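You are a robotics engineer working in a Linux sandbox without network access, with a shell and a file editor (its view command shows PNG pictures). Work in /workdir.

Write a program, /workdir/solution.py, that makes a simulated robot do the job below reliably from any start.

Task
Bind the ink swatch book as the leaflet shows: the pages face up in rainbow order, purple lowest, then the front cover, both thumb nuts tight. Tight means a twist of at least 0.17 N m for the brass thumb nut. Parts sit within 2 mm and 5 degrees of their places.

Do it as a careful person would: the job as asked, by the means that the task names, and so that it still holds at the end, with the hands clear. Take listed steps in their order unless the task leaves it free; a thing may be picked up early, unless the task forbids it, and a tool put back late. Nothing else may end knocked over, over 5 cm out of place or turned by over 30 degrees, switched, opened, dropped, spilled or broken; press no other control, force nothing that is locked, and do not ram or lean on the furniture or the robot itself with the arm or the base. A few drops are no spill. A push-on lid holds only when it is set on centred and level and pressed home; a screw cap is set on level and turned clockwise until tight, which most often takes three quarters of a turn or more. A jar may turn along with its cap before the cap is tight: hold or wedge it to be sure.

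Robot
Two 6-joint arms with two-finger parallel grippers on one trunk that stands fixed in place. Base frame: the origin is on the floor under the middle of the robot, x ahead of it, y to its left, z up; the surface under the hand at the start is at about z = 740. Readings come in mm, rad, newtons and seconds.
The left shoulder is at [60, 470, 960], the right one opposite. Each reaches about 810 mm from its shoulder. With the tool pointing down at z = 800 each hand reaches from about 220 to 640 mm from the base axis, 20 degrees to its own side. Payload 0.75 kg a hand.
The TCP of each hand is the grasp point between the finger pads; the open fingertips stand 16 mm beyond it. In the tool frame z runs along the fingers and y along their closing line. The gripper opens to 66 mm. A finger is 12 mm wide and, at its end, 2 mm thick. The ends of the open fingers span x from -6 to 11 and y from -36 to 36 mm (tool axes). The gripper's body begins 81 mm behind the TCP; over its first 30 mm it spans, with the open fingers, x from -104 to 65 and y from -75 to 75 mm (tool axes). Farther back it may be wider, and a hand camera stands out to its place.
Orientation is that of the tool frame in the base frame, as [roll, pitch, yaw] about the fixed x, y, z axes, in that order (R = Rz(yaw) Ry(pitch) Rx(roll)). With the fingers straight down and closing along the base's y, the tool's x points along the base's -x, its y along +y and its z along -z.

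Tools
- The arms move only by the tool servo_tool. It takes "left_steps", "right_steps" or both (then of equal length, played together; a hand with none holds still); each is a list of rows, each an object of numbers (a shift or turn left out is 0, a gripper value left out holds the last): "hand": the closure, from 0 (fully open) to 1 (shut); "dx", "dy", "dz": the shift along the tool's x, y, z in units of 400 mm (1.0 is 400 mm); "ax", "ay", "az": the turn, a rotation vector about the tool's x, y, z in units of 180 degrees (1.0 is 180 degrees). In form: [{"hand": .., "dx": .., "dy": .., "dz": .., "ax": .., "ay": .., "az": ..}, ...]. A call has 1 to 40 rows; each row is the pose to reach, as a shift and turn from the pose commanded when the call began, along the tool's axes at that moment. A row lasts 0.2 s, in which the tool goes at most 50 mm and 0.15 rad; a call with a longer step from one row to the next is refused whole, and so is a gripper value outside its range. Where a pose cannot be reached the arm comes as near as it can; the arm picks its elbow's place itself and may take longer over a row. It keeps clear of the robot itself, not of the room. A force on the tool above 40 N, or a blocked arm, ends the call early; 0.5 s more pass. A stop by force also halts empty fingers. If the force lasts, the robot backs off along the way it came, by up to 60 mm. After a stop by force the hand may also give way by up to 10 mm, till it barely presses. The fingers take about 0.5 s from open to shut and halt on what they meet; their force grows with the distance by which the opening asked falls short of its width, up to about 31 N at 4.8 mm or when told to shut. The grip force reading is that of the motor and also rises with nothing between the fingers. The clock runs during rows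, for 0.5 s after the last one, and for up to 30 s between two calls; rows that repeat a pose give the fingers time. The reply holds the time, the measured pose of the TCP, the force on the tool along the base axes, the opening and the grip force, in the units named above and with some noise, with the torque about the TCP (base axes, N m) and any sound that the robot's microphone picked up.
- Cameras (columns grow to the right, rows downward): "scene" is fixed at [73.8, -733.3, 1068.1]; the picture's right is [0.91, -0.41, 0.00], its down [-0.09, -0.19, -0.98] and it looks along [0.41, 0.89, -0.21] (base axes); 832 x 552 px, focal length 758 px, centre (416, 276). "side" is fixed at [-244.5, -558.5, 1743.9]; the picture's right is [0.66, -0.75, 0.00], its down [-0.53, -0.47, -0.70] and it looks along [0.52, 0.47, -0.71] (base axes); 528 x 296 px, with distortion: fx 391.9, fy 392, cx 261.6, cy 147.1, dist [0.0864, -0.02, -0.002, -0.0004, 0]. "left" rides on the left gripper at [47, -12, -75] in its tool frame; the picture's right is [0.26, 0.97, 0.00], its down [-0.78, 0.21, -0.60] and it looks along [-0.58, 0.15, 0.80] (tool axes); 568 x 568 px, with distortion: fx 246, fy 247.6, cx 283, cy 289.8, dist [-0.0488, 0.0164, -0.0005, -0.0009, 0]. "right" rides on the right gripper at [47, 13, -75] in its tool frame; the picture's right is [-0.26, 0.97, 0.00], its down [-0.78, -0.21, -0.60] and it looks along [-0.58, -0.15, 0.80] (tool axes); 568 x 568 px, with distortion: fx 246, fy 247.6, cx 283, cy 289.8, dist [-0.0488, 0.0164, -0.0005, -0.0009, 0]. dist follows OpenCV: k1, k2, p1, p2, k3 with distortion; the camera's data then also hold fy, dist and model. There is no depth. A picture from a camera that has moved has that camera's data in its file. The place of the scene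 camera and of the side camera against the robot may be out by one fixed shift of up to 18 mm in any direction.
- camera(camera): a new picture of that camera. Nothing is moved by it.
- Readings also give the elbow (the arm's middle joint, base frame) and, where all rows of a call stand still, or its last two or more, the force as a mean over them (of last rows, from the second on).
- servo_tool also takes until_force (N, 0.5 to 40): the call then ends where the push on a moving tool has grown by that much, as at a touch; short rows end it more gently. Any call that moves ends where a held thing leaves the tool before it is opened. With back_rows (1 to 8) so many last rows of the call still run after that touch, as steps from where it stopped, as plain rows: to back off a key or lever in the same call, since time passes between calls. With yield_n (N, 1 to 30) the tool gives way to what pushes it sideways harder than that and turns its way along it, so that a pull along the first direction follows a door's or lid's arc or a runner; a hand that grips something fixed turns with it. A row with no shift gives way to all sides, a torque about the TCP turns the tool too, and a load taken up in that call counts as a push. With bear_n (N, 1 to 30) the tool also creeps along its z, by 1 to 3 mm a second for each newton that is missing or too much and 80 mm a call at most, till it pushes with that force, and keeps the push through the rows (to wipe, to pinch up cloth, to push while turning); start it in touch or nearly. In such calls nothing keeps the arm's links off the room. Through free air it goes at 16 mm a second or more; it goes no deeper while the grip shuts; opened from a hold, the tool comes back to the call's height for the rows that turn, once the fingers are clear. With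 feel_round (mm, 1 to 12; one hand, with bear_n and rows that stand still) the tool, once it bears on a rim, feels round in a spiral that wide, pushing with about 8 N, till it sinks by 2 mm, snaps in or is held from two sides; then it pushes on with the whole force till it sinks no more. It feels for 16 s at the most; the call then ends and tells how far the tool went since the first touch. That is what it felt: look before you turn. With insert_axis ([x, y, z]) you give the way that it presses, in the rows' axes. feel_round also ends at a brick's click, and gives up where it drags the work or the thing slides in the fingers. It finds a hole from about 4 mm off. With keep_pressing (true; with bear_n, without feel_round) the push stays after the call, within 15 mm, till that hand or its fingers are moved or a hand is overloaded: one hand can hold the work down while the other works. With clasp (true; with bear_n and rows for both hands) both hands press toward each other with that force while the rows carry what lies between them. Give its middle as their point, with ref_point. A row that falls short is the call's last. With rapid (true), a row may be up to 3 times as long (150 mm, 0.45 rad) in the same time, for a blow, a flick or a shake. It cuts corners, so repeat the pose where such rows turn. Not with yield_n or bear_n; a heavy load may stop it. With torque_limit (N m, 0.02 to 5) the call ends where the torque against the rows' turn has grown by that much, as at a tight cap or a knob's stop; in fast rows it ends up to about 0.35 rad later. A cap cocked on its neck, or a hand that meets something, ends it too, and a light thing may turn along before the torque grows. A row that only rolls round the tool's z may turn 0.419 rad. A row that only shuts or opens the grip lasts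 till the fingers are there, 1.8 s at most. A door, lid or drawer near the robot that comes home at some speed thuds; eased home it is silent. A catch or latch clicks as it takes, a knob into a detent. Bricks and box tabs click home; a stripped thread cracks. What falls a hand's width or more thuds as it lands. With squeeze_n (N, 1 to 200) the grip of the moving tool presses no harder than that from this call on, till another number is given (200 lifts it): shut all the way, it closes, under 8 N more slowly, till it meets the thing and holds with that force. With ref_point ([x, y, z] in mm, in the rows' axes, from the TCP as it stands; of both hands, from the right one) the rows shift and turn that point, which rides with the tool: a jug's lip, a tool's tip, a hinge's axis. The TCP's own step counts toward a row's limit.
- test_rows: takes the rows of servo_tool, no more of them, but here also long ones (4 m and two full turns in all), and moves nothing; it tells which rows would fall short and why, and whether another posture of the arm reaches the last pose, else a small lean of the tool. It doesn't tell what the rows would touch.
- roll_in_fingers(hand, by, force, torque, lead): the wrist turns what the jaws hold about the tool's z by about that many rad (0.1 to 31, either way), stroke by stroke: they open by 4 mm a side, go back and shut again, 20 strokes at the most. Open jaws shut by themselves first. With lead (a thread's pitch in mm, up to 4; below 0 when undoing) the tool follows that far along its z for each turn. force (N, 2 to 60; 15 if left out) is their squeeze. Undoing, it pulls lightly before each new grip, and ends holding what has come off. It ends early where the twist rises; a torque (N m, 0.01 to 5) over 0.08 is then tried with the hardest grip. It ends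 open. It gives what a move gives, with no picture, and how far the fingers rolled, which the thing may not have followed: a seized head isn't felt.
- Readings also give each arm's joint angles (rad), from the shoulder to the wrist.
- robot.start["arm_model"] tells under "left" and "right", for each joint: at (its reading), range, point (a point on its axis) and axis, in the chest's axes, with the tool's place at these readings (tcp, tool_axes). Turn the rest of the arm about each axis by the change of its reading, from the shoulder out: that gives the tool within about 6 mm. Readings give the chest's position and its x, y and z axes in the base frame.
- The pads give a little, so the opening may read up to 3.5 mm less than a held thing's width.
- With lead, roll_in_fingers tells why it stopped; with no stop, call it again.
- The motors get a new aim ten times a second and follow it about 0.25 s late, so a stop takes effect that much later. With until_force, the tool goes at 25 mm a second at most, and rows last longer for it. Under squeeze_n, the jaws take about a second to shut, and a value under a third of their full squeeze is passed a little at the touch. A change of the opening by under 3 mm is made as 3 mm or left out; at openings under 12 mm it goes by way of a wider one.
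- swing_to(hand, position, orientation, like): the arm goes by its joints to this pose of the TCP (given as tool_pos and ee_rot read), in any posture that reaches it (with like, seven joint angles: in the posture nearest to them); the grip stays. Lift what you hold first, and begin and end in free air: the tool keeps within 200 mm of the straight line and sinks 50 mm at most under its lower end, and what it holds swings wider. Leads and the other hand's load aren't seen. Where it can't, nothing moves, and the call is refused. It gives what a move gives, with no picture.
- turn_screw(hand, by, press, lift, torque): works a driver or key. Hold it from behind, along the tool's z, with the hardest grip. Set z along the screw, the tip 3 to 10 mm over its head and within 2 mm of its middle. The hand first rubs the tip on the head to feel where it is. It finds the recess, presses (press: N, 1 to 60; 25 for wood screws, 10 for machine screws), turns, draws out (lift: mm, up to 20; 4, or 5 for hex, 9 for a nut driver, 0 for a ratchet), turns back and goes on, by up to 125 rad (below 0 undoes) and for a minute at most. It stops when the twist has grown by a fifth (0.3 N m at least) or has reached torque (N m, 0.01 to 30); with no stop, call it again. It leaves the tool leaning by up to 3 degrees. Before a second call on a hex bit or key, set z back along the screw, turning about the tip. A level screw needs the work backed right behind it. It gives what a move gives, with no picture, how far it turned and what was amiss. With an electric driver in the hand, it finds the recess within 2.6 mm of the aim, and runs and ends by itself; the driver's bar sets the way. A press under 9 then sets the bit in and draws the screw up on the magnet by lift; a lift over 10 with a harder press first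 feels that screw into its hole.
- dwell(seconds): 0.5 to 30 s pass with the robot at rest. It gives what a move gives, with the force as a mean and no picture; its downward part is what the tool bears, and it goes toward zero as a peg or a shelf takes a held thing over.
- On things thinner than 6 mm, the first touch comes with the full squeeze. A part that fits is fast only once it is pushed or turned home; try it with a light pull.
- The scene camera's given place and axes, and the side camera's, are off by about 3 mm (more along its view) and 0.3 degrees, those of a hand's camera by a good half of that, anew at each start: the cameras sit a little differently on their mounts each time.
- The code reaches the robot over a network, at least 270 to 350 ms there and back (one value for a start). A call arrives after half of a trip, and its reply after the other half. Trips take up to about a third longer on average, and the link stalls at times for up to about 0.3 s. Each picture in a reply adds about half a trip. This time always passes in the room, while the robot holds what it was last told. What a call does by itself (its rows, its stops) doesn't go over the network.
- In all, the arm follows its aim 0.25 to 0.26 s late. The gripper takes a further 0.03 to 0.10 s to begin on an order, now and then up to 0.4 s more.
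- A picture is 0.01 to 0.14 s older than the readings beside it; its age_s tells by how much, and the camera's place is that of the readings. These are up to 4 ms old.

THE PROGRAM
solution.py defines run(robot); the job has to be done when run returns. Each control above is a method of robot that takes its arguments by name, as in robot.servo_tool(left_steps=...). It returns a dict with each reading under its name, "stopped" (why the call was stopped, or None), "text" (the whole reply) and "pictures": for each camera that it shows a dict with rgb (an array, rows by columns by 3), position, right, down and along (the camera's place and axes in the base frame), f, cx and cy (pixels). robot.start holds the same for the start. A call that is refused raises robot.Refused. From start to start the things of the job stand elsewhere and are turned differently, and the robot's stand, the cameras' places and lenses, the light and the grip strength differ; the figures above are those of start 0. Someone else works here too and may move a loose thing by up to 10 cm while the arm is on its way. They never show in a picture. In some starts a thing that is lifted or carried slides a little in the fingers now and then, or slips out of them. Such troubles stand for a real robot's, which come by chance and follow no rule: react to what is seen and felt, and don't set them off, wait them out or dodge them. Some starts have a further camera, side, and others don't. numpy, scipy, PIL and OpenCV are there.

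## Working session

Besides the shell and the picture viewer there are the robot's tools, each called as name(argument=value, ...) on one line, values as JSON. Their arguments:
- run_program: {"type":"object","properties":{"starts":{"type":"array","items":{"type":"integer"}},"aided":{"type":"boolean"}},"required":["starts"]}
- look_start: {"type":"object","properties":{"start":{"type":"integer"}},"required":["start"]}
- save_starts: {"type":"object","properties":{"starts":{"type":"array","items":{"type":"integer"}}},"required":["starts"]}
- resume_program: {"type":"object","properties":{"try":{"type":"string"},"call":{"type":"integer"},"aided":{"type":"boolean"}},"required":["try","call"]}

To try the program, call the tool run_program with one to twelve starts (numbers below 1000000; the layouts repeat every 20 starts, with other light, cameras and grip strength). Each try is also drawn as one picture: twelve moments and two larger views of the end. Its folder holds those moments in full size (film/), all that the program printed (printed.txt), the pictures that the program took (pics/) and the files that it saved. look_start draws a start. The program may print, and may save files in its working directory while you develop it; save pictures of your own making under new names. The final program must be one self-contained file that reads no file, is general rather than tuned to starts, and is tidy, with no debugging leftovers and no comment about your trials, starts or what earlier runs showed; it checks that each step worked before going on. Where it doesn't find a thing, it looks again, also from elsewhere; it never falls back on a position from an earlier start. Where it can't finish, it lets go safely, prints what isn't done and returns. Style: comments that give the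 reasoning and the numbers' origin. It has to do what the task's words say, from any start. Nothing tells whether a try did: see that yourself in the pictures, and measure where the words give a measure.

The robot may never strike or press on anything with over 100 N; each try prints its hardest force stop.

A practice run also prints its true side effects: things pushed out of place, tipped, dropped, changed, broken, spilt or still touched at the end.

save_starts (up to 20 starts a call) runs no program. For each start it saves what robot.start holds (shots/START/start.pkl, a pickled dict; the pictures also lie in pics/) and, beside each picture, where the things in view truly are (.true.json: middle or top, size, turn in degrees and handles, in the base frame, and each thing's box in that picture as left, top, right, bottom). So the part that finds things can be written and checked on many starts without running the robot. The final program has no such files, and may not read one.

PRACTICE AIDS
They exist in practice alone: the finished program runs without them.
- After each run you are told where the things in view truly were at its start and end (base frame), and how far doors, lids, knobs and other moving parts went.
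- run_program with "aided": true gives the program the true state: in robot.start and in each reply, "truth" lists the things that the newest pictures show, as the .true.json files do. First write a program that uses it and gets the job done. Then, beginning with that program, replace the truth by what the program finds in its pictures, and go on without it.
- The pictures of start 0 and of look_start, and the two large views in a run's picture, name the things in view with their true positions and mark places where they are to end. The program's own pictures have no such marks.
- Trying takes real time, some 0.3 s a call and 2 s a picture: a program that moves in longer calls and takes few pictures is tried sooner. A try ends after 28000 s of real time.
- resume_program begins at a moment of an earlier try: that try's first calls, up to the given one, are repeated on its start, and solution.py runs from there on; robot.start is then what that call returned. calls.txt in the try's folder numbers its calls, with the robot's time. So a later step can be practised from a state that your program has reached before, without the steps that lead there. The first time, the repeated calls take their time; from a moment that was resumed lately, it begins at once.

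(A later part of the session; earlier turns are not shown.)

```bash
cd /workdir && cut -c1-220 runs/010_start1/dbg.txt | head -190
```

```text
[   0.0]     saw green(0.93,[-0.   0.   0.1]) purple(0.94,[ 0. -0. -0.]) blue(0.96,[-0.1 -0.1  0.2]) cover(0.95,[-0.1 -0.   0.2]) red(0.94,[-0.2 -0.1  0.5]) yellow(0.96,[-0.1 -0.1  0.4]) | marks 6
[   0.0]     saw green(0.97,[ 0.2  0.  -0.1]) purple(0.95,[ 0.1 -0.1  0.3]) orange(1.00,[-0.  0.  0.]) | marks 7
[  12.2]   approach left [434. 175. 880.] x 2 miss [-0.17  0.35 -0.42 -0.16 -0.04  0.24] lag [-2.69  8.41  9.12 -0.59 -4.67 -4.71] #4 F [0.1, -0.9, 1.2] M [0.04, 0.05, 0.0] w 66.0 g 0.1
[  12.2] q [ 0.64  0.51  1.45  0.09  1.2  -0.01]
[  13.5]   dwell 0.5 dq [-0.23  0.48  0.64  0.05 -0.18  0.74] tip [ 0.07  0.43 -0.39] aim-q [-2.12  8.53  6.99 -1.24 -2.92 -6.16] #5 F [-0.3, 0.4, 1.5] M [0.12, 0.07, -0.02] w 66.0 g 0.1
[  14.8]   dwell 0.5 dq [-0.19  1.45  0.42  0.07 -0.93  0.71] tip [ 0.16  0.32 -0.79] aim-q [-2.16  7.56  7.21 -1.26 -2.17 -6.13] #6 F [-0.6, -1.4, 1.0] M [0.08, 0.05, -0.02] w 66.0 g 0.1
[  16.7]   dwell 1 dq [-0.32  2.4   0.64  0.15 -0.24  2.62] tip [-0.06  0.55 -1.29] aim-q [-2.03  6.62  6.99 -1.34 -2.85 -8.04] #7 F [1.0, 0.5, 1.0] M [0.03, 0.04, 0.01] w 66.0 g 0.0
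[  19.5]   dwell 2 dq [-1.04  2.13  3.63  0.22 -2.9   1.66] tip [-0.16  1.05 -1.99] aim-q [-1.31  6.89  4.   -1.41 -0.2  -7.08] #8 F [0.2, 0.6, 0.6] M [0.04, 0.05, -0.02] w 66.0 g 0.0
[  24.3]   dwell 4 dq [-0.73  3.4   4.75  0.29 -3.31  1.91] tip [-0.58  1.18 -2.9 ] aim-q [-1.62  5.62  2.88 -1.48  0.21 -7.33] #9 F [0.6, 0.8, 0.6] M [0.0, 0.04, 0.02] w 66.0 g 0.1
[  33.2]   dwell 8 dq [-1.23  4.99  6.01  0.32 -5.04  0.25] tip [-0.6   1.49 -4.  ] aim-q [-1.12  4.02  1.62 -1.51  1.94 -5.67] #10 F [-0.4, 0.9, 0.5] M [0.04, 0.01, 0.03] w 66.0 g 0.0
[  36.4]   approach left [434. 175. 880.] x 1 miss [ 0.15  0.17  0.06 -0.03  0.11 -0.07] lag [-1.56  7.71 10.55 -2.24 -6.55 -1.77] #11 F [0.2, -0.3, 1.9] M [0.07, 0.07, 0.01] w 66.0 g 0.2
[  37.5] relax 0.01 dq [-0.2  -0.59  1.88 -3.14 -3.31  0.65] tip [ 0.74  0.7  -0.24] aim-q [ 2.14 -1.7  -0.08 -5.4   3.06  3.88] #12 F [0.8, -0.1, 0.7] M [0.07, 0.1, 0.0] w 66.0 g 0.1
[  39.3]   dwell 1 dq [ 0.22  0.81 -0.16 -3.15 -2.71  1.13] tip [ 0.94  0.29 -0.34] aim-q [ 1.71 -3.1   1.96 -5.4   2.45  3.41] #13 F [0.5, 0.6, 0.3] M [0.01, 0.05, 0.0] w 66.0 g 0.0
[  42.1]   dwell 2 dq [ 0.52  1.01  0.23 -3.12 -3.31  1.37] tip [ 0.84  0.18 -0.54] aim-q [ 1.42 -3.3   1.57 -5.42  3.05  3.17] #14 F [0.4, 0.0, 0.3] M [0.04, 0.09, -0.02] w 66.0 g 0.0
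[  47.0]   dwell 4 dq [ 0.94  0.95  1.05 -3.08 -4.1   1.71] tip [ 0.64  0.08 -0.74] aim-q [ 1.   -3.24  0.75 -5.46  3.85  2.82] #15 F [0.6, 0.3, 0.7] M [0.0, 0.05, 0.01] w 66.0 g 0.1
[  52.0]   shut went [-0.06  0.42  0.51  0.23  0.1   0.08] #16 F [-1.8, 0.4, 0.0] M [0.0, 0.04, -0.02] w 0.0 g 0.0
[  52.0]   shut dq [ 1.18  1.78 -2.21 -5.31  2.18  4.23] tip [ 0.55  0.56 -0.21] aim-q [ 0.75 -4.07  4.01 -3.23 -2.44  0.31] #16 F [-1.8, 0.4, 0.0] M [0.0, 0.04, -0.02] w 0.0 g 0.0
[  53.2]   roll dq [  1.38   2.65  -3.97  -2.98   1.46 691.08] tip [-0.01 -2.43 -0.15] aim-q [ 0.55 -4.94  5.77 -5.56 -1.71 13.45] #17 F [-0.6, -0.1, 1.0] M [0.02, 0.01, 0.02] w 0.0 g 0.0
[  54.4]   open went [-0.11 -0.28  0.07 -0.03  0.09  0.46] #18 F [-1.2, 1.1, -0.6] M [-0.02, -0.1, 0.0] w 40.0 g 0.0
[  54.4]   open dq [  1.38   3.44  -5.59  -1.41   3.23 698.65] tip [-0.14 -2.75 -0.07] aim-q [ 0.56 -5.74  7.39 -7.13 -3.48  5.88] #18 F [-1.2, 1.1, -0.6] M [-0.02, -0.1, 0.0] w 40.0 g 0.0
[  56.2]   back dq [   1.63    2.78   -4.39   -7.04    1.82 -687.66] tip [ 3.12  1.43 -0.08] aim-q [ 0.31 -5.07  6.19 -1.5  -2.07 -7.81] #19 F [-0.6, 1.4, -0.4] M [-0.04, -0.07, 0.03] w 40.0 g 0.0
[  59.6]   shut went [-0.31 -0.37  0.06 -0.02  0.17 -0.16] #20 F [-0.9, 0.7, 0.5] M [0.03, -0.07, 0.02] w 0.0 g 18.7
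[  59.6]   shut dq [   1.73    4.04   -6.75   -4.73    5.07 -691.26] tip [ 2.77  1.06 -0.02] aim-q [ 0.2  -6.33  8.56 -3.81 -5.32 -4.2 ] #20 F [-0.9, 0.7, 0.5] M [0.03, -0.07, 0.02] w 0.0 g 18.7
[  61.2]   roll dq [  1.73   3.14  -4.98  -6.02   1.71 691.46] tip [ 0.45 -2.22 -0.11] aim-q [ 0.2  -5.44  6.78 -2.53 -1.96 13.07] #21 F [0.5, -1.0, 0.3] M [0.0, 0.0, -0.02] w 0.0 g 19.6
[  62.9]   open went [-0.31  0.02 -0.13 -0.04  0.09  0.63] #22 F [0.8, -0.5, 0.3] M [0.01, -0.01, -0.03] w 40.0 g 0.1
[  62.9]   open dq [  1.44   2.99  -4.25  -4.32   1.91 701.58] tip [ 0.11 -2.25 -0.23] aim-q [ 0.5  -5.28  6.05 -4.22 -2.16  2.96] #22 F [0.8, -0.5, 0.3] M [0.01, -0.01, -0.03] w 40.0 g 0.1
[  64.5]   back dq [   0.94    3.14   -4.93   -5.9     3.58 -681.68] tip [ 2.96  1.65 -0.1 ] aim-q [  1.    -5.43   6.73  -2.64  -3.84 -13.79] #23 F [0.1, -0.6, -0.3] M [0.0, 0.01, 0.0] w 40.0 g 0.1
[  67.9]   shut went [-0.11 -0.29  0.07 -0.07  0.07 -0.8 ] #24 F [-0.1, 0.1, -0.6] M [-0.01, -0.05, 0.0] w 0.0 g 11.2
[  67.9]   shut dq [   0.89    3.43   -5.69   -4.19    4.22 -696.39] tip [ 2.88  1.36 -0.03] aim-q [ 1.04 -5.72  7.49 -4.36 -4.47  0.93] #24 F [-0.1, 0.1, -0.6] M [-0.01, -0.05, 0.0] w 0.0 g 11.2
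[  69.5]   roll dq [  1.9    3.71  -5.98  -6.8    2.61 693.93] tip [ 0.56 -2.22 -0.1 ] aim-q [ 0.03 -6.    7.78 -1.75 -2.86 10.6 ] #25 F [0.1, -0.1, 0.0] M [0.0, -0.07, -0.01] w 0.0 g 10.4
[  70.8]   open went [-0.12 -0.08 -0.24 -0.08  0.1   0.4 ] #26 F [0.4, -1.0, 0.4] M [0.0, -0.04, -0.03] w 40.0 g 0.1
[  70.8]   open dq [  1.26   4.17  -5.92  -4.41   2.56 699.46] tip [ 0.41 -2.34 -0.33] aim-q [ 0.68 -6.46  7.72 -4.14 -2.81  5.07] #26 F [0.4, -1.0, 0.4] M [0.0, -0.04, -0.03] w 40.0 g 0.1
[  72.4]   back dq [   1.51    3.68   -4.76   -5.27    2.29 -684.44] tip [ 2.86  1.23 -0.41] aim-q [  0.42  -5.98   6.56  -3.27  -2.54 -11.02] #27 F [1.6, 0.3, 0.1] M [0.07, 0.03, -0.02] w 40.0 g 0.0
[  76.7]   approach left [434. 175. 880.] x 1 miss [-0.23  0.05  0.49  0.05  0.03 -0.01] lag [-1.94  8.43 11.09 -1.82 -8.75 -2.08] #28 F [0.6, -0.3, 0.6] M [0.07, 0.05, 0.01] w 40.0 g 0.0
[  77.7] relax 0.02 dq [-0.13  0.04  0.9  -3.14  0.89  3.05] tip [ 0.22  1.06 -0.24] aim-q [  1.7  -11.61   1.45  -4.98  -3.34   1.17] #29 F [-1.4, 0.7, -0.8] M [-0.05, -0.03, 0.0] w 40.0 g 0.0
[  79.6]   dwell 1 dq [ 0.08  0.41 -0.47 -3.16  1.86  3.34] tip [ 0.32  0.86 -0.04] aim-q [  1.48 -11.99   2.81  -4.95  -4.31   0.88] #30 F [-0.2, 0.2, -0.6] M [0.05, 0.06, 0.0] w 40.0 g 0.0
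[  82.4]   dwell 2 dq [ 0.31 -0.49  0.32 -3.14 -0.04  3.42] tip [0.43 0.62 0.16] aim-q [  1.26 -11.08   2.02  -4.98  -2.41   0.8 ] #31 F [0.9, 0.1, 0.7] M [0.06, 0.06, 0.0] w 40.0 g 0.3
[  87.2]   dwell 4 dq [ 0.2  -0.06 -0.82 -3.14 -1.31  3.22] tip [0.94 0.29 0.26] aim-q [  1.36 -11.52   3.17  -4.97  -1.13   1.  ] #32 F [0.5, -0.6, 0.4] M [0.02, 0.01, 0.02] w 40.0 g 0.1
[  90.7]   shut went [ 0.31  0.07  0.24  0.02 -0.16 -0.12] #33 F [-0.1, -1.4, -0.1] M [0.04, 0.07, 0.0] w 0.0 g 18.7
[  90.7]   shut dq [ 0.53 -0.94 -0.17 -5.31 -2.98  2.19] tip [1.3  0.37 0.5 ] aim-q [  1.03 -10.63   2.51  -2.8    0.53   2.03] #33 F [-0.1, -1.4, -0.1] M [0.04, 0.07, 0.0] w 0.0 g 18.7
[  91.9]   roll dq [  0.47   0.48  -2.96  -5.89   0.01 692.08] tip [ 0.77 -1.75  0.59] aim-q [  1.09 -12.05   5.3   -2.23  -2.45  12.14] #34 F [-0.5, 0.8, -0.4] M [-0.08, -0.06, 0.0] w 0.0 g 18.4
[  93.1]   open went [-0.74 -0.66  0.03 -0.22  0.14  0.64] #35 F [0.1, -0.3, -0.1] M [-0.03, 0.01, -0.03] w 40.0 g 0.1
[  93.1]   open dq [  0.65  -0.35  -1.66  -1.05  -0.85 701.6 ] tip [-0.   -2.51  0.63] aim-q [  0.92 -11.22   4.01  -7.06  -1.6    2.61] #35 F [0.1, -0.3, -0.1] M [-0.03, 0.01, -0.03] w 40.0 g 0.1
[  94.8]   back dq [   0.12   -1.29   -1.94   -3.56    1.92 -688.42] tip [2.78 1.72 1.17] aim-q [  1.45 -10.28   4.29  -4.55  -4.36  -7.36] #36 F [-1.6, 0.0, -0.8] M [-0.03, -0.1, -0.01] w 40.0 g 0.1
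[  98.4]   shut went [ 0.19 -0.32  0.22 -0.06 -0.12 -0.41] #37 F [0.6, -0.3, 0.2] M [0.02, 0.07, 0.03] w 0.0 g 0.1
[  98.4]   shut dq [   0.57   -1.95   -1.6    -4.01   -0.11 -694.91] tip [3.02 1.38 1.39] aim-q [ 0.99 -9.62  3.94 -4.11 -2.34 -0.87] #37 F [0.6, -0.3, 0.2] M [0.02, 0.07, 0.03] w 0.0 g 0.1
[ 100.0]   roll dq [  0.94  -1.73  -2.63  -4.01   4.39 689.15] tip [-0.26 -1.69  1.56] aim-q [ 0.62 -9.84  4.97 -4.11 -6.84 15.06] #38 F [-2.0, 1.9, 0.0] M [-0.05, -0.06, -0.01] w 0.0 g 0.3
[ 101.2]   open went [ 0.95 -0.86  0.04 -0.27 -0.32  0.67] #39 F [1.6, -1.7, 0.5] M [0.05, 0.06, -0.02] w 40.0 g 0.1
[ 101.2]   open dq [  1.02  -2.32  -1.73  -3.72  -3.19 700.86] tip [ 0.78 -2.67  1.58] aim-q [ 0.55 -9.25  4.07 -4.39  0.74  3.36] #39 F [1.6, -1.7, 0.5] M [0.05, 0.06, -0.02] w 40.0 g 0.1
[ 102.9]   back dq [   1.02   -1.92   -2.37   -3.86    0.16 -688.48] tip [3.   1.07 1.59] aim-q [ 0.54 -9.65  4.72 -4.26 -2.61 -7.3 ] #40 F [1.2, -0.8, 0.0] M [0.06, 0.07, 0.0] w 40.0 g 0.1
[ 106.3]   shut went [ 0.58 -0.64  0.33 -0.11 -0.19 -0.41] #41 F [1.3, -1.0, 1.2] M [0.07, 0.1, 0.02] w 0.0 g 19.4
[ 106.3]   shut dq [   1.54   -2.01   -3.38   -4.42   -2.49 -694.88] tip [3.66 0.4  1.91] aim-q [ 0.03 -9.56  5.72 -3.7   0.05 -0.9 ] #41 F [1.3, -1.0, 1.2] M [0.07, 0.1, 0.02] w 0.0 g 19.4
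[ 108.0]   roll dq [  2.2   -2.85  -1.59  -4.75  -1.61 693.46] tip [ 0.29 -2.71  1.79] aim-q [-0.64 -8.73  3.93 -3.37 -0.84 10.75] #42 F [1.8, -1.2, 0.3] M [0.05, 0.07, -0.02] w 0.0 g 19.5
[ 109.2]   open went [ 0.43  0.47  0.05  0.14 -0.13  0.39] #43 F [-1.4, -0.3, -0.1] M [-0.06, -0.01, 0.03] w 40.0 g 0.2
[ 109.2]   open dq [  2.3   -2.87  -1.72  -8.42  -1.6  701.76] tip [ 0.75 -2.22  1.83] aim-q [-0.73 -8.71  4.07  0.3  -0.85  2.45] #43 F [-1.4, -0.3, -0.1] M [-0.06, -0.01, 0.03] w 40.0 g 0.2
[ 110.9]   back dq [   2.13   -2.99   -1.66   -3.55   -2.7  -693.66] tip [3.04 0.31 1.89] aim-q [-0.56 -8.58  4.01 -4.57  0.25 -2.12] #44 F [2.1, -0.8, -0.1] M [0.02, 0.07, -0.02] w 40.0 g 0.0
[ 115.2]   approach left [434. 175. 880.] x 1 miss [ 0.63 -0.38 -0.4  -0.14 -0.11  0.08] lag [-1.45  7.56 11.13 -2.61 -4.79 -2.63] #45 F [-0.3, 0.2, 1.9] M [0.02, 0.05, 0.0] w 40.0 g 0.0
[ 120.1] joint 0 cmd 20 q 14.4 #47 F [-0.6, -0.3, 1.2] M [0.03, 0.0, -0.01] w 40.0 g 0.0
[ 121.2] joint 0 cmd 30 q 26.9 #48 F [1.1, -0.2, 1.1] M [0.02, 0.05, 0.02] w 40.0 g 0.1
[ 122.2] joint 0 cmd 26 q 27.9 #49 F [0.2, -0.5, 0.8] M [-0.01, 0.07, -0.02] w 40.0 g 0.0
[ 123.2] joint 0 cmd 22 q 24.2 #50 F [0.0, -0.3, 1.6] M [0.04, 0.08, 0.0] w 40.0 g 0.1
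[ 124.3] joint 0 cmd 18 q 20.3 #51 F [0.0, 0.8, 1.0] M [0.02, 0.06, -0.01] w 40.0 g 0.0
[ 125.3] joint 0 cmd 14 q 17.1 #52 F [-0.1, 0.2, 0.3] M [-0.02, 0.02, 0.01] w 40.0 g 0.1
[ 126.3] joint 0 cmd 10 q 13.6 #53 F [-1.1, 0.2, 0.6] M [-0.02, 0.02, 0.02] w 40.0 g 0.2
[ 127.3] joint 0 cmd 5 q 8.6 #54 F [0.8, 0.2, 0.7] M [-0.05, 0.0, 0.0] w 40.0 g 0.1
[ 128.6] joint 0 cmd 0 q 0.2 #55 F [-0.2, 0.1, 0.7] M [0.04, 0.04, -0.01] w 40.0 g 0.1
[ 129.6] joint 0 cmd -10 q -6.7 #56 F [-1.4, 0.0, 0.4] M [-0.04, -0.02, -0.01] w 40.0 g 0.1
[ 130.6] joint 0 cmd -20 q -16.7 #57 F [-1.7, 1.2, -0.4] M [-0.05, -0.02, 0.02] w 40.0 g 0.2
[ 131.7] joint 0 cmd 0 q -2.4 #58 F [1.7, -0.9, -0.2] M [0.01, 0.06, -0.01] w 40.0 g 0.0
[ 132.7] joint 3 cmd 20 q 19.7 #59 F [2.1, -1.4, 0.3] M [0.04, 0.07, 0.0] w 40.0 g 0.1
[ 133.7] joint 3 cmd 30 q 28.3 #60 F [-0.4, 0.5, 0.5] M [0.03, -0.05, -0.03] w 40.0 g 0.0
[ 134.8] joint 3 cmd 26 q 28.4 #61 F [-0.6, -0.4, 0.5] M [0.03, -0.01, 0.0] w 40.0 g 0.0
[ 135.8] joint 3 cmd 22 q 28.3 #62 F [0.0, 0.8, 0.7] M [0.01, -0.04, 0.01] w 40.0 g 0.1
[ 136.8] joint 3 cmd 18 q 20.8 #63 F [0.5, -0.2, 0.2] M [0.03, 0.04, 0.02] w 40.0 g 0.0
[ 137.9] joint 3 cmd 14 q 18.7 #64 F [-0.3, 1.2, 0.6] M [0.03, 0.06, 0.02] w 40.0 g 0.1
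[ 138.9] joint 3 cmd 10 q 18.7 #65 F [-1.1, 0.1, -0.1] M [-0.06, 0.03, -0.02] w 40.0 g 0.0
[ 140.0] joint 3 cmd 5 q 10.0 #66 F [-1.5, 1.9, -0.1] M [-0.06, -0.04, 0.04] w 40.0 g 0.1
[ 141.0] joint 3 cmd 0 q 0.3 #67 F [0.4, 1.2, -0.2] M [-0.07, 0.0, 0.0] w 40.0 g 0.1
[ 142.0] joint 3 cmd -10 q -7.4 #68 F [-2.9, 1.5, -0.4] M [-0.04, -0.04, 0.02] w 40.0 g 0.1
[ 143.1] joint 3 cmd -20 q -17.2 #69 F [-0.7, 0.0, 0.1] M [-0.01, -0.02, 0.03] w 40.0 g 0.1
[ 144.1] joint 3 cmd 0 q 2.4 #70 F [-0.3, -0.4, 0.8] M [0.03, 0.0, -0.03] w 40.0 g 0.0
[ 145.2] joint 4 cmd 20 q 9.1 #71 F [0.0, -0.2, 0.5] M [-0.06, -0.07, 0.03] w 40.0 g 0.0
[ 146.2] joint 4 cmd 30 q 19.8 #72 F [-1.6, 0.8, 0.2] M [-0.07, -0.06, 0.01] w 40.0 g 0.0
[ 147.2] joint 4 cmd 26 q 24.5 #73 F [-2.0, 1.4, 0.6] M [-0.07, -0.05, 0.03] w 40.0 g 0.1
[ 148.3] joint 4 cmd 22 q 24.5 #74 F [-0.8, 0.8, 0.2] M [0.03, 0.0, 0.01] w 40.0 g 0.1
[ 149.3] joint 4 cmd 18 q 22.6 #75 F [-1.2, 1.1, 0.1] M [0.04, 0.08, -0.02] w 40.0 g 0.0
[ 150.4] joint 4 cmd 14 q 12.0 #76 F [-0.3, 0.2, 0.4] M [0.07, 0.05, -0.01] w 40.0 g 0.0
[ 151.4] joint 4 cmd 10 q 12.3 #77 F [-0.2, 0.5, 0.0] M [0.02, 0.06, -0.03] w 40.0 g 0.0
[ 152.5] joint 4 cmd 5 q 10.0 #78 F [-2.3, 1.0, -0.4] M [0.0, 0.0, 0.02] w 40.0 g 0.0
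[ 153.6] joint 4 cmd 0 q -0.5 #79 F [1.2, -0.1, 0.8] M [0.11, 0.08, 0.01] w 40.0 g 0.1
[ 154.6] joint 4 cmd -10 q -13.2 #80 F [1.8, -0.7, 0.2] M [0.05, 0.06, 0.03] w 40.0 g 0.1
[ 155.7] joint 4 cmd -20 q -13.0 #81 F [-1.5, 1.1, 0.3] M [-0.02, 0.02, -0.01] w 40.0 g 0.1
[ 156.7] joint 4 cmd 0 q -11.5 #82 F [0.2, -0.5, -0.2] M [-0.06, -0.08, -0.01] w 40.0 g 0.0
[ 175.2]   approach left [510.  85. 860.] x 5 miss [ 0.28 -0.32  3.58 -0.16 -0.12  0.05] lag [ -1.14 -44.15  39.62  -5.27 -21.14  -5.03] #88 F [-2.2, 0.8, -1.2] M [-0.06, -0.04, 0.04] w 40.0 g 0.1
[ 175.2] q [ 0.68  1.06  0.49  0.08  1.61 -0.01]
[ 176.6]   dwell 0.5 dq [-0.32  2.81 -6.86  0.01  4.07  0.02] tip [0.52 0.25 0.4 ] aim-q [ -0.75 -45.91  50.4   -5.65 -28.46  -5.45] #89 F [-2.3, 1.8, -1.0] M [-0.04, -0.01, 0.02] w 40.0 g 0.0
[ 177.9]   dwell 0.5 dq [ -0.51   4.05 -10.32   0.03   5.29  -0.07] tip [0.83 0.14 0.7 ] aim-q [ -0.55 -47.16  53.86  -5.67 -29.69  -5.36] #90 F [-1.2, 0.8, -0.9] M [-0.01, -0.01, 0.03] w 40.0 g 0.1
[ 179.7]   dwell 1 dq [-0.61  1.94 -7.85  0.06  2.87  0.64] tip [1.04 0.01 1.2 ] aim-q [ -0.46 -45.05  51.39  -5.71 -27.26  -6.07] #91 F [-1.5, 0.8, -0.5] M [-0.04, 0.0, 0.0] w 40.0 g 0.1
[ 182.5]   dwell 2 dq [ -0.79   5.74 -17.67   0.08   8.89   0.96] tip [ 1.34 -0.11  1.9 ] aim-q [ -0.27 -48.85  61.21  -5.73 -33.28  -6.39] #92 F [-0.7, -0.3, -1.1] M [-0.01, 0.04, 0.04] w 40.0 g 0.1
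[ 187.4]   dwell 4 dq [ -1.52   1.92 -13.16   0.09   6.27   0.01] tip [1.66 0.18 2.81] aim-q [  0.45 -45.03  56.7   -5.74 -30.66  -5.44] #93 F [0.1, 1.0, -0.3] M [-0.03, -0.01, 0.01] w 40.0 g 0.1
[ 196.2]   dwell 8 dq [-1.83 -2.89 -6.4   0.14  0.27  0.2 ] tip [2.11 0.03 3.61] aim-q [  0.77 -40.22  49.94  -5.78 -24.66  -5.62] #94 F [-0.6, -1.1, 0.3] M [0.01, 0.01, -0.02] w 40.0 g 0.1
[ 199.5]   approach left [510.  85. 860.] x 1 miss [ 0.86 -1.05  4.19 -0.27 -0.24 -0.05] lag [ -1.27 -46.23  57.68  -6.04 -30.84  -4.37] #95 F [3.7, -4.0, 1.1] M [0.03, 0.1, -0.01] w 40.0 g 0.1
[ 200.5] relax 0.01 dq [ 0.78 -3.48  7.2   0.03 -3.93  2.46] tip [-0.28  0.06 -0.11] aim-q [  1.44 -52.75  41.73   0.23 -20.61  -0.53] #96 F [-1.1, 0.8, -1.7] M [-0.08, -0.06, 0.01] w 40.0 g 0.1
[ 202.3]   dwell 1 dq [ 1.28 -6.48 10.08  0.06 -5.85  2.8 ] tip [-0.36 -0.26  0.8 ] aim-q [  0.95 -49.75  38.84   0.2  -18.68  -0.87] #97 F [-0.6, 0.0, -1.4] M [-0.05, -0.08, 0.01] w 40.0 g 0.1
[ 205.2]   dwell 2 dq [ 1.77 -7.1   7.28  0.08 -3.49  3.5 ] tip [-0.45 -0.58  2.  ] aim-q [  0.45 -49.13  41.64   0.17 -21.05  -1.56] #98 F [-0.4, -0.1, -0.3] M [-0.09, -0.04, 0.0] w 40.0 g 0.0
[ 210.0]   dwell 4 dq [ 2.1  -9.01  6.02  0.12 -4.17  1.76] tip [-0.11 -1.13  3.51] aim-q [  0.12 -47.22  42.91   0.14 -20.37   0.17] #99 F [0.8, -0.4, -0.9] M [0.0, -0.03, 0.02] w 40.0 g 0.1
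[ 213.5]   shut went [-1.4   0.05 -3.43  0.    0.52  0.11] #100 F [-1.1, 1.5, -0.7] M [-0.05, -0.05, 0.02] w 0.0 g 17.1
[ 213.5]   shut dq [ 1.6  -6.9  13.27  6.04 -6.59  3.29] tip [-1.67 -1.09  0.1 ] aim-q [  0.63 -49.33  35.66  -5.78 -17.95  -1.35] #100 F [-1.1, 1.5, -0.7] M [-0.05, -0.05, 0.02] w 0.0 g 17.1
[ 215.0]   roll dq [  2.5   -8.66  17.71   0.15 -10.07 702.08] tip [-1.97 -2.69 -0.2 ] aim-q [ -0.27 -47.57  31.22   0.11 -14.47  -0.14] #101 F [1.7, -0.2, -1.9] M [-0.04, 0.02, 0.0] w 0.0 g 17.4
[ 216.2]   open went [-0.   -0.1   0.8  -0.   -0.    0.02] #102 F [-1.7, 1.8, -1.2] M [-0.06, -0.05, -0.03] w 40.0 g 0.0
[ 216.2]   open dq [  2.63  -7.74  13.25   0.16  -6.54 702.51] tip [-1.98 -2.79  0.6 ] aim-q [ -0.4  -48.49  35.68   0.1  -18.    -0.57] #102 F [-1.7, 1.8, -1.2] M [-0.06, -0.05, -0.03] w 40.0 g 0.0
[ 217.8]   back dq [   1.97  -12.58   31.29    3.49  -18.27 -686.78] tip [ 0.05  0.69 -1.97] aim-q [  0.25 -43.65  17.63  -3.23  -6.26 -11.28] #103 F [6.0, -5.4, -1.4] M [0.06, 0.06, -0.01] w 40.0 g 0.0
[ 221.1]   shut went [ 0.59 -0.32  2.84 -0.11 -0.24 -0.32] #104 F [-0.2, 0.1, -1.4] M [-0.01, -0.04, 0.0] w 0.0 g 19.6
[ 221.1]   shut dq [   2.13  -14.38   25.4     2.31  -14.97 -692.2 ] tip [0.72 0.34 0.87] aim-q [  0.1  -41.85  23.53  -2.05  -9.57  -5.87] #104 F [-0.2, 0.1, -1.4] M [-0.01, -0.04, 0.0] w 0.0 g 19.6
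[ 222.7]   roll dq [  1.75 -16.34  11.06   5.48  -5.83 694.31] tip [-1.45 -4.05  6.36] aim-q [  0.48 -39.89  37.87  -5.22 -18.7    7.62] #105 F [0.9, 0.1, -0.2] M [-0.01, 0.02, 0.0] w 0.0 g 19.6
[ 223.9]   open went [ 0.31  0.49 -0.16  0.19 -0.03  0.53] #106 F [-2.0, 2.3, -0.7] M [-0.05, -0.07, 0.04] w 40.0 g 0.1
[ 223.9]   open dq [  1.8  -13.41   5.79   2.43  -1.78 703.59] tip [-1.13 -3.53  6.2 ] aim-q [  0.42 -42.82  43.14  -2.17 -22.76  -1.66] #106 F [-2.0, 2.3, -0.7] M [-0.05, -0.07, 0.04] w 40.0 g 0.1
[ 225.6]   back dq [   1.69  -12.04   11.14    2.92   -5.65 -686.75] tip [ 1.31 -0.02  3.77] aim-q [  0.54 -44.19  37.78  -2.66 -18.88 -11.32] #107 F [4.8, -4.5, 0.8] M [0.04, 0.04, -0.01] w 40.0 g 0.0
[ 229.0]   shut went [-1.07  0.63 -3.32  0.24  0.23 -0.56] #108 F [-1.1, 1.4, -1.6] M [-0.06, -0.07, 0.01] w 0.0 g 11.0
[ 229.0]   shut dq [   2.21  -13.89   25.8     2.48  -12.7  -696.02] tip [0.2  0.68 0.46] aim-q [  0.02 -42.34  23.13  -2.23 -11.83  -2.04] #108 F [-1.1, 1.4, -1.6] M [-0.06, -0.07, 0.01] w 0.0 g 11.0
[ 230.8]   roll dq [  2.23 -17.03  21.15   0.82 -11.91 698.97] tip [-1.51 -3.06  3.71] aim-q [ -0.01 -39.2   27.78  -0.57 -12.62   2.96] #109 F [3.2, -2.9, -0.5] M [0.01, 0.06, -0.01] w 0.0 g 11.0
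[ 232.0]   open went [-0.3   0.3   2.48  0.03  0.1   0.44] #110 F [-2.8, 1.7, -2.6] M [-0.05, -0.07, -0.01] w 40.0 g 0.0
[ 232.0]   open dq [  1.97 -17.34  13.48   1.4   -2.34 706.51] tip [-1.84 -2.78  6.2 ] aim-q [  0.26 -38.88  35.45  -1.15 -22.19  -4.57] #110 F [-2.8, 1.7, -2.6] M [-0.05, -0.07, -0.01] w 40.0 g 0.0
[ 233.6]   back dq [   2.07  -19.05   10.62    3.99   -2.52 -685.94] tip [ 1.14 -0.48  8.06] aim-q [  0.15 -37.18  38.31  -3.73 -22.01 -12.12] #111 F [2.0, -2.1, -0.2] M [0.03, 0.01, 0.0] w 40.0 g 0.1
[ 237.9]   approach left [510.  85. 860.] x 1 miss [-0.18  1.11 -2.9   0.18  0.01  0.25] lag [ -0.81 -41.5   38.7   -3.76 -18.82  -8.23] #112 F [4.1, -4.2, 0.2] M [0.08, 0.1, 0.02] w 40.0 g 0.1
[ 239.0] relax 0.02 dq [-0.65 -7.    2.29  5.05 -1.19 -0.64] tip [ 0.21 -0.65  3.43] aim-q [  3.34 -54.51  27.67  -2.5  -11.33  -1.3 ] #113 F [7.9, -5.3, 0.3] M [0.08, 0.01, -0.03] w 40.0 g 0.1
[ 240.8]   dwell 1 dq [-0.05 -8.65  1.87  5.07 -0.17  0.06] tip [ 0.02 -0.97  4.53] aim-q [  2.73 -52.85  28.08  -2.53 -12.35  -1.99] #114 F [5.8, -5.4, -0.9] M [0.05, 0.03, -0.02] w 40.0 g 0.1
[ 243.6]   dwell 2 dq [ 0.43 -8.92  0.39  5.08  1.53  0.68] tip [-0.18 -1.17  5.13] aim-q [  2.26 -52.58  29.57  -2.54 -14.05  -2.62] #115 F [4.9, -3.9, 0.1] M [0.06, 0.05, -0.02] w 40.0 g 0.0
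[ 248.4]   dwell 4 dq [  0.71 -14.26   6.18   5.12  -2.93   0.58] tip [-0.04 -1.52  6.53] aim-q [  1.98 -47.24  23.77  -2.57  -9.6   -2.51] #116 F [4.7, -3.9, -0.2] M [0.05, 0.04, -0.01] w 40.0 g 0.1
[ 251.7]   shut went [-0.01 -0.2   3.27 -0.09  0.08  0.06] #117 F [-1.5, 0.0, -1.5] M [-0.06, -0.07, -0.03] w 0.0 g 19.1
[ 251.7]   shut dq [  0.3  -12.4   -8.37   7.14   9.76   1.33] tip [-0.08 -1.75  9.8 ] aim-q [  2.39 -49.1   38.32  -4.6  -22.28  -3.26] #117 F [-1.5, 0.0, -1.5] M [-0.06, -0.07, -0.03] w 0.0 g 19.1
[ 252.9]   roll dq [  0.14 -13.17  -5.53   7.13   5.21 690.47] tip [-0.45 -4.1   9.43] aim-q [  2.55 -48.33  35.49  -4.59 -17.73   7.59] #118 F [5.6, -4.1, 0.4] M [0.1, 0.06, -0.02] w 0.0 g 19.3
[ 254.2]   open went [-0.1   0.   -0.49  0.03 -0.02  0.33] #119 F [3.8, -2.8, -0.3] M [-0.02, -0.03, 0.02] w 40.0 g 0.1
[ 254.2]   open dq [  0.48 -13.86  -2.56   6.41   3.01 696.58] tip [-0.54 -4.11  8.94] aim-q [  2.2  -47.65  32.51  -3.87 -15.54   1.49] #119 F [3.8, -2.8, -0.3] M [-0.02, -0.03, 0.02] w 40.0 g 0.1
[ 255.8]   back dq [   0.62  -16.07    5.72    4.92   -0.58 -689.49] tip [ 1.83 -0.18  7.74] aim-q [  2.07 -45.43  24.23  -2.38 -11.94 -12.45] #120 F [6.6, -4.5, -0.7] M [0.02, 0.06, -0.04] w 40.0 g 0.1
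[ 259.2]   shut went [-0.2  -0.3  -0.28 -0.05 -0.1  -0.71] #121 F [6.7, -5.6, -0.8] M [0.07, 0.09, -0.01] w 0.0 g 11.2
[ 259.2]   shut dq [   1.35  -19.41   13.24    4.55   -6.61 -701.22] tip [ 1.69 -0.49  7.45] aim-q [  1.33 -42.09  16.71  -2.    -5.92  -0.71] #121 F [6.7, -5.6, -0.8] M [0.07, 0.09, -0.01] w 0.0 g 11.2
[ 260.9]   roll dq [  1.35 -19.1    5.6    4.32  -0.35 690.86] tip [-0.9  -3.86  9.57] aim-q [  1.33 -42.41  24.36  -1.77 -12.17   7.21] #122 F [1.2, -0.7, -2.3] M [-0.04, -0.02, 0.0] w 0.0 g 10.4
[ 262.1]   open went [-0.    0.    0.3  -0.02 -0.01  0.3 ] #123 F [4.0, -3.7, -0.6] M [0.03, 0.06, -0.02] w 40.0 g 0.1
[ 262.1]   open dq [  1.34 -19.95   6.27   4.37  -0.61 696.02] tip [-0.89 -3.89  9.87] aim-q [  1.35 -41.56  23.69  -1.82 -11.91   2.04] #123 F [4.0, -3.7, -0.6] M [0.03, 0.06, -0.02] w 40.0 g 0.1
[ 263.7]   back dq [   1.72  -16.33  -17.75    6.41   15.04 -686.8 ] tip [ 2.36 -1.93 14.94] aim-q [  0.97 -45.17  47.7   -3.86 -27.56 -15.13] #124 F [-3.9, 2.7, -2.1] M [-0.06, -0.04, -0.01] w 40.0 g 0.1
[ 267.1]   shut went [ 0.48 -0.42  2.32 -0.15 -0.17 -0.66] #125 F [-1.1, 1.8, -0.2] M [-0.02, -0.04, 0.01] w 0.0 g 18.7
[ 267.1]   shut dq [   1.62  -16.99  -24.12    6.68   18.11 -698.5 ] tip [ 2.93 -2.38 17.25] aim-q [  1.06 -44.51  54.07  -4.14 -30.63  -3.44] #125 F [-1.1, 1.8, -0.2] M [-0.02, -0.04, 0.01] w 0.0 g 18.7
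[ 268.8]   roll dq [  1.66 -22.59  -2.75   7.26   3.63 695.17] tip [-0.47 -5.32 14.15] aim-q [  1.03 -38.91  32.71  -4.72 -16.15   2.89] #126 F [-2.6, 1.1, -0.4] M [-0.02, -0.09, 0.03] w 0.0 g 19.0
[ 270.1]   open went [ 0.51  0.39  0.26  0.11 -0.18  0.05] #127 F [4.9, -3.7, 0.5] M [0.05, 0.08, -0.02] w 40.0 g 0.0
[ 270.1]   open dq [  1.76 -23.46  -1.92   3.82   2.52 695.98] tip [ 0.09 -4.9  14.4 ] aim-q [  0.93 -38.05  31.87  -1.27 -15.04   2.08] #127 F [4.9, -3.7, 0.5] M [0.05, 0.08, -0.02] w 40.0 g 0.0
[ 271.7]   back dq [   1.54  -19.39  -14.55    4.1    13.08 -688.07] tip [ 2.82 -1.52 15.79] aim-q [  1.15 -42.11  44.5   -1.55 -25.6  -13.86] #128 F [-2.1, 2.6, -0.9] M [-0.1, -0.04, -0.04] w 40.0 g 0.1
[ 275.9]   approach left [510.  85. 860.] x 1 miss [ 0.07 -0.72  3.05 -0.24 -0.04 -0.06] lag [ -0.74 -40.81  47.48  -6.46 -25.07  -7.16] #129 F [4.1, -4.2, 0.4] M [0.08, 0.06, -0.01] w 40.0 g 0.0
[ 280.9] joint 0 cmd 20 q 15.3 #131 F [0.0, -0.3, 0.2] M [-0.03, 0.02, -0.01] w 40.0 g 0.0
[ 281.9] joint 0 cmd 30 q 24.0 #132 F [3.2, -2.8, 0.3] M [0.04, 0.02, -0.01] w 40.0 g 0.0
[ 282.9] joint 0 cmd 26 q 23.9 #133 F [5.0, -4.4, 0.0] M [0.06, 0.09, -0.02] w 40.0 g 0.2
[ 284.0] joint 0 cmd 22 q 21.8 #134 F [-0.8, 0.4, -0.7] M [0.03, -0.01, 0.01] w 40.0 g 0.1
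[ 285.0] joint 0 cmd 18 q 21.2 #135 F [3.0, -3.0, -0.1] M [0.03, 0.12, -0.06] w 40.0 g 0.2
[ 286.0] joint 0 cmd 14 q 15.5 #136 F [-1.5, 1.9, -0.9] M [-0.01, -0.04, 0.0] w 40.0 g 0.1
[ 287.1] joint 0 cmd 10 q 11.3 #137 F [1.2, -2.5, -0.7] M [0.02, 0.02, -0.02] w 40.0 g 0.1
[ 288.1] joint 0 cmd 5 q 6.3 #138 F [5.1, -3.7, 1.2] M [0.08, 0.07, -0.03] w 40.0 g 0.2
[ 289.1] joint 0 cmd 0 q 0.4 #139 F [0.3, -1.1, -0.2] M [0.02, -0.06, 0.03] w 40.0 g 0.1
[ 290.3] joint 0 cmd -10 q -9.5 #140 F [-2.0, 1.6, -0.7] M [-0.04, -0.03, 0.0] w 40.0 g 0.0
[ 291.3] joint 0 cmd -20 q -18.0 #141 F [-2.2, 1.5, 0.0] M [-0.07, -0.07, 0.01] w 40.0 g 0.0
[ 292.4] joint 0 cmd 0 q -3.2 #142 F [0.5, -0.5, -1.2] M [0.03, -0.03, -0.04] w 40.0 g 0.0
[ 293.4] joint 3 cmd 20 q 9.1 #143 F [0.3, -1.1, -0.4] M [-0.01, -0.03, 0.01] w 40.0 g 0.1
[ 294.4] joint 3 cmd 30 q 24.9 #144 F [-2.9, 3.0, -1.8] M [-0.03, -0.07, 0.02] w 40.0 g 0.0
[ 295.5] joint 3 cmd 26 q 26.0 #145 F [-1.7, 1.5, -1.4] M [-0.04, -0.06, -0.02] w 40.0 g 0.1
[ 296.5] joint 3 cmd 22 q 19.0 #146 F [0.9, -0.6, -0.6] M [0.01, 0.06, -0.03] w 40.0 g 0.0
[ 297.5] joint 3 cmd 18 q 17.0 #147 F [0.3, -0.4, 1.0] M [-0.01, 0.03, -0.03] w 40.0 g 0.1
[ 298.5] joint 3 cmd 14 q 11.0 #148 F [4.1, -2.9, 0.0] M [0.03, 0.04, -0.02] w 40.0 g 0.0
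[ 299.6] joint 3 cmd 10 q 7.9 #149 F [5.2, -3.4, 0.6] M [0.03, 0.1, 0.01] w 40.0 g 0.1
[ 300.6] joint 3 cmd 5 q 2.9 #150 F [-3.3, 2.3, -1.8] M [-0.04, -0.06, -0.03] w 40.0 g 0.1
[ 301.6] joint 3 cmd 0 q 2.0 #151 F [-2.1, 1.8, -0.2] M [-0.08, -0.04, 0.0] w 40.0 g 0.1
[ 302.6] joint 3 cmd -10 q -10.1 #152 F [-2.4, 1.7, 0.0] M [-0.01, -0.05, 0.0] w 40.0 g 0.0
[ 303.7] joint 3 cmd -20 q -19.0 #153 F [-3.6, 3.0, -0.5] M [-0.08, -0.05, 0.01] w 40.0 g 0.0
[ 304.7] joint 3 cmd 0 q -11.0 #154 F [-3.3, 2.7, -1.1] M [-0.02, -0.05, 0.04] w 40.0 g 0.0
[ 305.7] joint 4 cmd 20 q 8.0 #155 F [4.2, -3.5, -0.3] M [0.05, 0.04, -0.01] w 40.0 g 0.2
[ 306.8] joint 4 cmd 30 q 16.2 #156 F [-3.2, 2.1, -1.4] M [-0.08, -0.08, -0.01] w 40.0 g 0.1
[ 307.8] joint 4 cmd 26 q 18.2 #157 F [-2.5, 1.8, -1.7] M [-0.1, -0.08, 0.0] w 40.0 g 0.0
[ 308.9] joint 4 cmd 22 q 24.2 #158 F [-4.0, 3.7, -0.3] M [-0.03, -0.09, -0.02] w 40.0 g 0.1
[ 309.9] joint 4 cmd 18 q 25.0 #159 F [-5.1, 3.2, -0.8] M [-0.06, 0.02, 0.0] w 40.0 g 0.1
[ 310.9] joint 4 cmd 14 q 6.2 #160 F [2.8, -3.6, 0.3] M [0.06, 0.08, -0.01] w 40.0 g 0.0
[ 312.0] joint 4 cmd 10 q 16.5 #161 F [-3.9, 2.0, 0.1] M [-0.06, -0.09, -0.03] w 40.0 g 0.1
[ 313.0] joint 4 cmd 5 q -2.4 #162 F [3.9, -4.3, 0.4] M [0.08, 0.08, -0.01] w 40.0 g 0.1
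[ 314.0] joint 4 cmd 0 q 1.5 #163 F [-4.7, 3.8, -0.2] M [-0.05, -0.05, 0.0] w 40.0 g 0.1
[ 315.1] joint 4 cmd -10 q -0.5 #164 F [-3.6, 2.8, -0.2] M [0.03, -0.03, 0.0] w 40.0 g 0.1
[ 316.1] joint 4 cmd -20 q -15.2 #165 F [-3.8, 2.7, -0.8] M [0.02, 0.0, 0.01] w 40.0 g 0.0
[ 317.1] joint 4 cmd 0 q -2.6 #166 F [-4.1, 3.0, -1.2] M [-0.06, -0.03, 0.02] w 40.0 g 0.0
[ 317.1] left [ 1.74 -0.07 -0.03 -4.68 -1.44  0.7 ] [ 0.62 -0.28 -0.22] [ 0.04 -0.03  0.02 -0.01 -0.02 -0.  ]
[ 317.1] right [ 0.33 -0.97  0.51  1.   -1.98 -1.9 ] [-0.62  0.28  0.22] [ 0.06 -0.03  0.07 -0.02 -0.   -0.01]
[ 317.1] rests {'yellow': [336.1, 324.1, 762.9], 'green': [335.9, -55.9, 766.9], 'blue': [512.0, 323.2, 762.9], 'purple': [423.6, -57.3, 768.4], 'cover': [515.9, 133.4, 764.4], 'red': [424.1, 323.6, 762.7], 'orange': [51
[ 317.1] real 300.0348358154297 calls 166
```

```bash
cd /workdir && python3 tmp/aims.py 011_start7 196 245 | cut -c1-220
```

```text
196 2 q [ 0.45  1.13  0.72  0.43  1.04 -1.39] aim-q [-1.  -1.2 14.7 -7.5 -8.7  0.6] pos [ 606.5 -129.7  773. ] d 585 F [-2.2, -0.9, 1.1]
197 6 q [ 0.44  1.09  0.67  0.4   1.14 -1.34] aim-q [ -0.9 -48.4  11.6  -4.8 -12.9  -0.3] pos [ 607.  -131.4  811.6] d 589 F [-1.0, 0.0, -1.5]
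200 14 q [ 0.57  0.61  1.58  0.58  0.83 -1.81] aim-q [-0.8  4.4  1.8 -7.1 -0.9  5.4] pos [ 440.9 -131.8  817.8] d 467 F [1.9, 0.8, 0.7]
201 9 q [ 0.56  0.66  1.6   0.6   0.79 -1.86] aim-q [ 0.  13.7 -7.4 -3.7 -8.9  2.6] pos [ 437.5 -136.8  789.7] d 462 F [-3.4, -1.6, 0.6]
202 9 q [ 0.57  0.69  1.59  0.63  0.76 -1.88] aim-q [ -0.7  22.1  -5.5  -7.8 -11.6  -0.9] pos [ 440.8 -132.3  778.6] d 465 F [-4.9, -4.1, 8.2]
203 15 q [ 0.56  0.7   1.58  0.63  0.77 -1.87] aim-q [ -0.   28.4  -0.3  -8.9 -18.1 -11.3] pos [ 441.3 -132.8  778.3] d 466 F [-6.2, -5.6, 13.9]
204 15 q [ 0.57  0.71  1.6   0.63  0.76 -1.89] aim-q [ -4.7  24.5  -7.8 -11.4 -16.5  -4.6] pos [ 435.4 -134.   769.9] d 463 F [-10.2, -4.6, 12.0]
205 15 q [ 0.56  0.7   1.58  0.62  0.77 -1.88] aim-q [  1.8  28.    4.4  -5.3 -25.9  -9.7] pos [ 444.6 -134.9  778.3] d 467 F [-6.8, -5.1, 13.3]
206 15 q [ 0.57  0.71  1.6   0.62  0.76 -1.89] aim-q [ -1.2  23.7  -6.4  -3.7 -22.3  -3.4] pos [ 435.3 -135.8  768.6] d 463 F [-10.1, -6.7, 9.8]
207 14 q [ 0.45  1.05  0.71  0.41  1.12 -1.34] aim-q [ -1.6   3.4  10.7  -2.5 -13.5  -2.2] pos [ 605.8 -128.6  824.2] d 586 F [-2.3, -1.1, 0.9]
208 9 q [ 0.45  1.1   0.73  0.42  1.03 -1.36] aim-q [-0.9 11.4  3.2 -4.7  1.  -2.3] pos [ 610.7 -129.5  790.3] d 584 F [1.6, 0.7, 1.2]
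209 9 q [ 0.45  1.12  0.75  0.42  1.04 -1.38] aim-q [ -1.    5.2  -0.6  -5.  -10.   -2.2] pos [ 601.5 -132.1  772. ] d 583 F [-5.6, -3.0, 1.0]
210 15 q [ 0.45  1.11  0.74  0.42  1.03 -1.38] aim-q [ -2.1   3.    3.7  -2.  -12.6  -4.7] pos [ 605.6 -130.5  777.5] d 584 F [-7.3, -3.2, 0.9]
211 3 q [ 0.45  1.12  0.74  0.42  1.02 -1.38] aim-q [-2.1  4.4  5.2 -1.9 -7.9 -6.2] pos [ 607.  -130.   775.3] d 584 F [-4.0, -1.6, 0.7]
212 2 q [ 0.45  1.12  0.74  0.42  1.02 -1.38] aim-q [-1.6  5.1  5.1 -4.3 -7.  -3.2] pos [ 607.3 -129.9  774.3] d 584 F [-4.0, -1.5, 1.2]
213 1 q [ 0.45  1.12  0.73  0.42  1.02 -1.38] aim-q [-1.9  1.2  8.5 -2.5 -8.8 -3.9] pos [ 607.1 -130.   772.8] d 584 F [-7.6, -2.7, 0.5]
214 1 q [ 0.45  1.12  0.73  0.42  1.02 -1.38] aim-q [-1.8  0.8  9.6 -2.3 -9.5 -4.2] pos [ 607.2 -130.   772.9] d 584 F [-6.3, -3.4, 0.6]
215 18 q [ 0.6   1.    0.63 -0.01  1.28 -0.06] aim-q [  3.  -44.8  15.   -8.9 -10.9   2.2] pos [ 581.6 -119.1  856.3] d 591 F [0.1, -0.6, -2.1]
218 12 q [ 0.45  1.07  0.66  0.4   1.15 -1.32] aim-q [ -1.8  -5.9  36.1   0.2 -22.6 -12. ] pos [ 609.9 -128.1  826.8] d 590 F [0.1, 0.0, 1.8]
219 9 q [ 0.44  1.09  0.7   0.41  1.08 -1.36] aim-q [-0.7  5.5 16.1 -4.9 -9.2 -0.2] pos [ 611.6 -129.8  802.1] d 587 F [1.9, 1.1, 1.7]
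222 9 q [ 0.45  1.13  0.72  0.41  1.06 -1.37] aim-q [-1.9  6.1  2.   0.4 -8.8 -5.7] pos [ 603.9 -132.3  772.6] d 585 F [-5.0, -1.0, 1.2]
223 15 q [ 0.45  1.13  0.7   0.42  1.06 -1.37] aim-q [-3.6  6.5 11.3  0.8 -8.3 -9.9] pos [ 608.9 -128.7  780.8] d 587 F [-0.4, 0.6, 1.5]
224 15 q [ 0.44  1.13  0.71  0.42  1.05 -1.38] aim-q [-2.6  7.2  5.3 -2.1 -5.5 -2.6] pos [ 606.6 -131.2  776.1] d 586 F [-1.9, -0.6, 0.7]
225 2 q [ 0.44  1.13  0.71  0.42  1.05 -1.38] aim-q [-2.6  6.   8.   0.1 -9.1 -4. ] pos [ 606.4 -131.5  773.2] d 586 F [-3.0, -0.6, 1.3]
226 2 q [ 0.44  1.14  0.71  0.43  1.05 -1.38] aim-q [-0.  -3.9 13.1 -5.9 -6.3 -1.2] pos [ 607.  -132.1  769.1] d 586 F [-1.1, -1.3, 0.9]
227 6 q [ 0.44  1.09  0.67  0.4   1.15 -1.33] aim-q [ -0.1 -42.9   4.9 -10.7  -3.8   4. ] pos [ 607.7 -133.9  812.4] d 589 F [1.7, 0.7, -2.3]
230 14 q [ 0.56  0.62  1.57  0.58  0.84 -1.82] aim-q [ 1.6  4.7  7.1  2.6 -2.4 -1.5] pos [ 442.9 -133.   817.6] d 468 F [1.8, 0.5, -0.6]
231 9 q [ 0.56  0.66  1.6   0.61  0.79 -1.87] aim-q [-2.1 13.2 -3.7  0.4 -8.  -4.6] pos [ 436.9 -136.2  788.4] d 463 F [-2.5, -0.7, 1.3]
232 9 q [ 0.56  0.7   1.58  0.63  0.77 -1.89] aim-q [ -1.   21.8   1.9  -0.1 -19.3  -9.6] pos [ 440.6 -132.7  778.4] d 466 F [-5.1, -3.7, 8.8]
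233 15 q [ 0.57  0.71  1.59  0.63  0.76 -1.9 ] aim-q [ -4.   16.6  -3.1   1.5 -14.3  -6.7] pos [ 436.9 -134.5  768.5] d 464 F [-5.8, -3.8, 5.1]
234 15 q [ 0.56  0.7   1.58  0.64  0.76 -1.9 ] aim-q [  1.1  26.1   0.6  -6.5 -13.2  -6.9] pos [ 443.8 -133.3  778.8] d 466 F [-5.1, -4.1, 10.4]
235 15 q [ 0.57  0.71  1.59  0.62  0.76 -1.9 ] aim-q [ -2.2  19.4  -0.7   0.7 -13.   -7.1] pos [ 436.9 -134.6  768.4] d 465 F [-8.0, -5.2, 7.6]
236 15 q [ 0.56  0.71  1.59  0.63  0.76 -1.91] aim-q [ -2.3  13.5  -5.9  -3.6 -11.6  -0.2] pos [ 436.9 -135.1  768.5] d 464 F [-7.2, -3.5, 4.7]
237 14 q [ 0.44  1.06  0.7   0.41  1.12 -1.36] aim-q [  2.5   3.3   6.4  -4.2 -12.6   1.1] pos [ 608.1 -132.6  819.1] d 586 F [-6.1, -2.7, 0.1]
238 9 q [ 0.44  1.11  0.7   0.42  1.06 -1.38] aim-q [-1.3  3.2 16.8 -0.9 -8.7 -2.7] pos [ 612.3 -131.4  791.3] d 586 F [0.2, 1.0, 1.0]
239 9 q [ 0.44  1.12  0.75  0.43  1.03 -1.39] aim-q [-1.7  7.3  0.5 -4.1 -4.2 -0.3] pos [ 604.8 -133.   771.5] d 583 F [-3.0, -1.0, 0.5]
240 15 q [ 0.44  1.12  0.73  0.42  1.04 -1.39] aim-q [-1.4  8.1  2.2 -4.1 -9.2  2.2] pos [ 607.1 -132.5  774.9] d 585 F [-2.8, -1.4, 1.9]
241 3 q [ 0.44  1.13  0.73  0.43  1.03 -1.4 ] aim-q [-1.1  6.9  1.1 -4.7 -8.4  1.6] pos [ 606.8 -132.8  769. ] d 584 F [-5.0, -2.5, 1.6]
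242 1 q [ 0.44  1.14  0.71  0.42  1.04 -1.4 ] aim-q [ -0.2  -2.3  22.8  -1.9 -18.9  -1.6] pos [ 608.8 -132.5  769.9] d 586 F [-7.1, -3.9, 2.0]
243 1 q [ 0.44  1.14  0.7   0.42  1.05 -1.39] aim-q [  0.   -4.6  27.6  -1.8 -23.3  -2.4] pos [ 608.8 -132.5  769.9] d 587 F [-7.0, -3.0, 2.4]
244 18 q [ 0.6   1.    0.63 -0.02  1.28 -0.06] aim-q [  2.8 -40.9  16.3  -4.9  -4.2   5.3] pos [ 584.7 -119.1  859.2] d 592 F [7.2, 5.5, -0.5]
```

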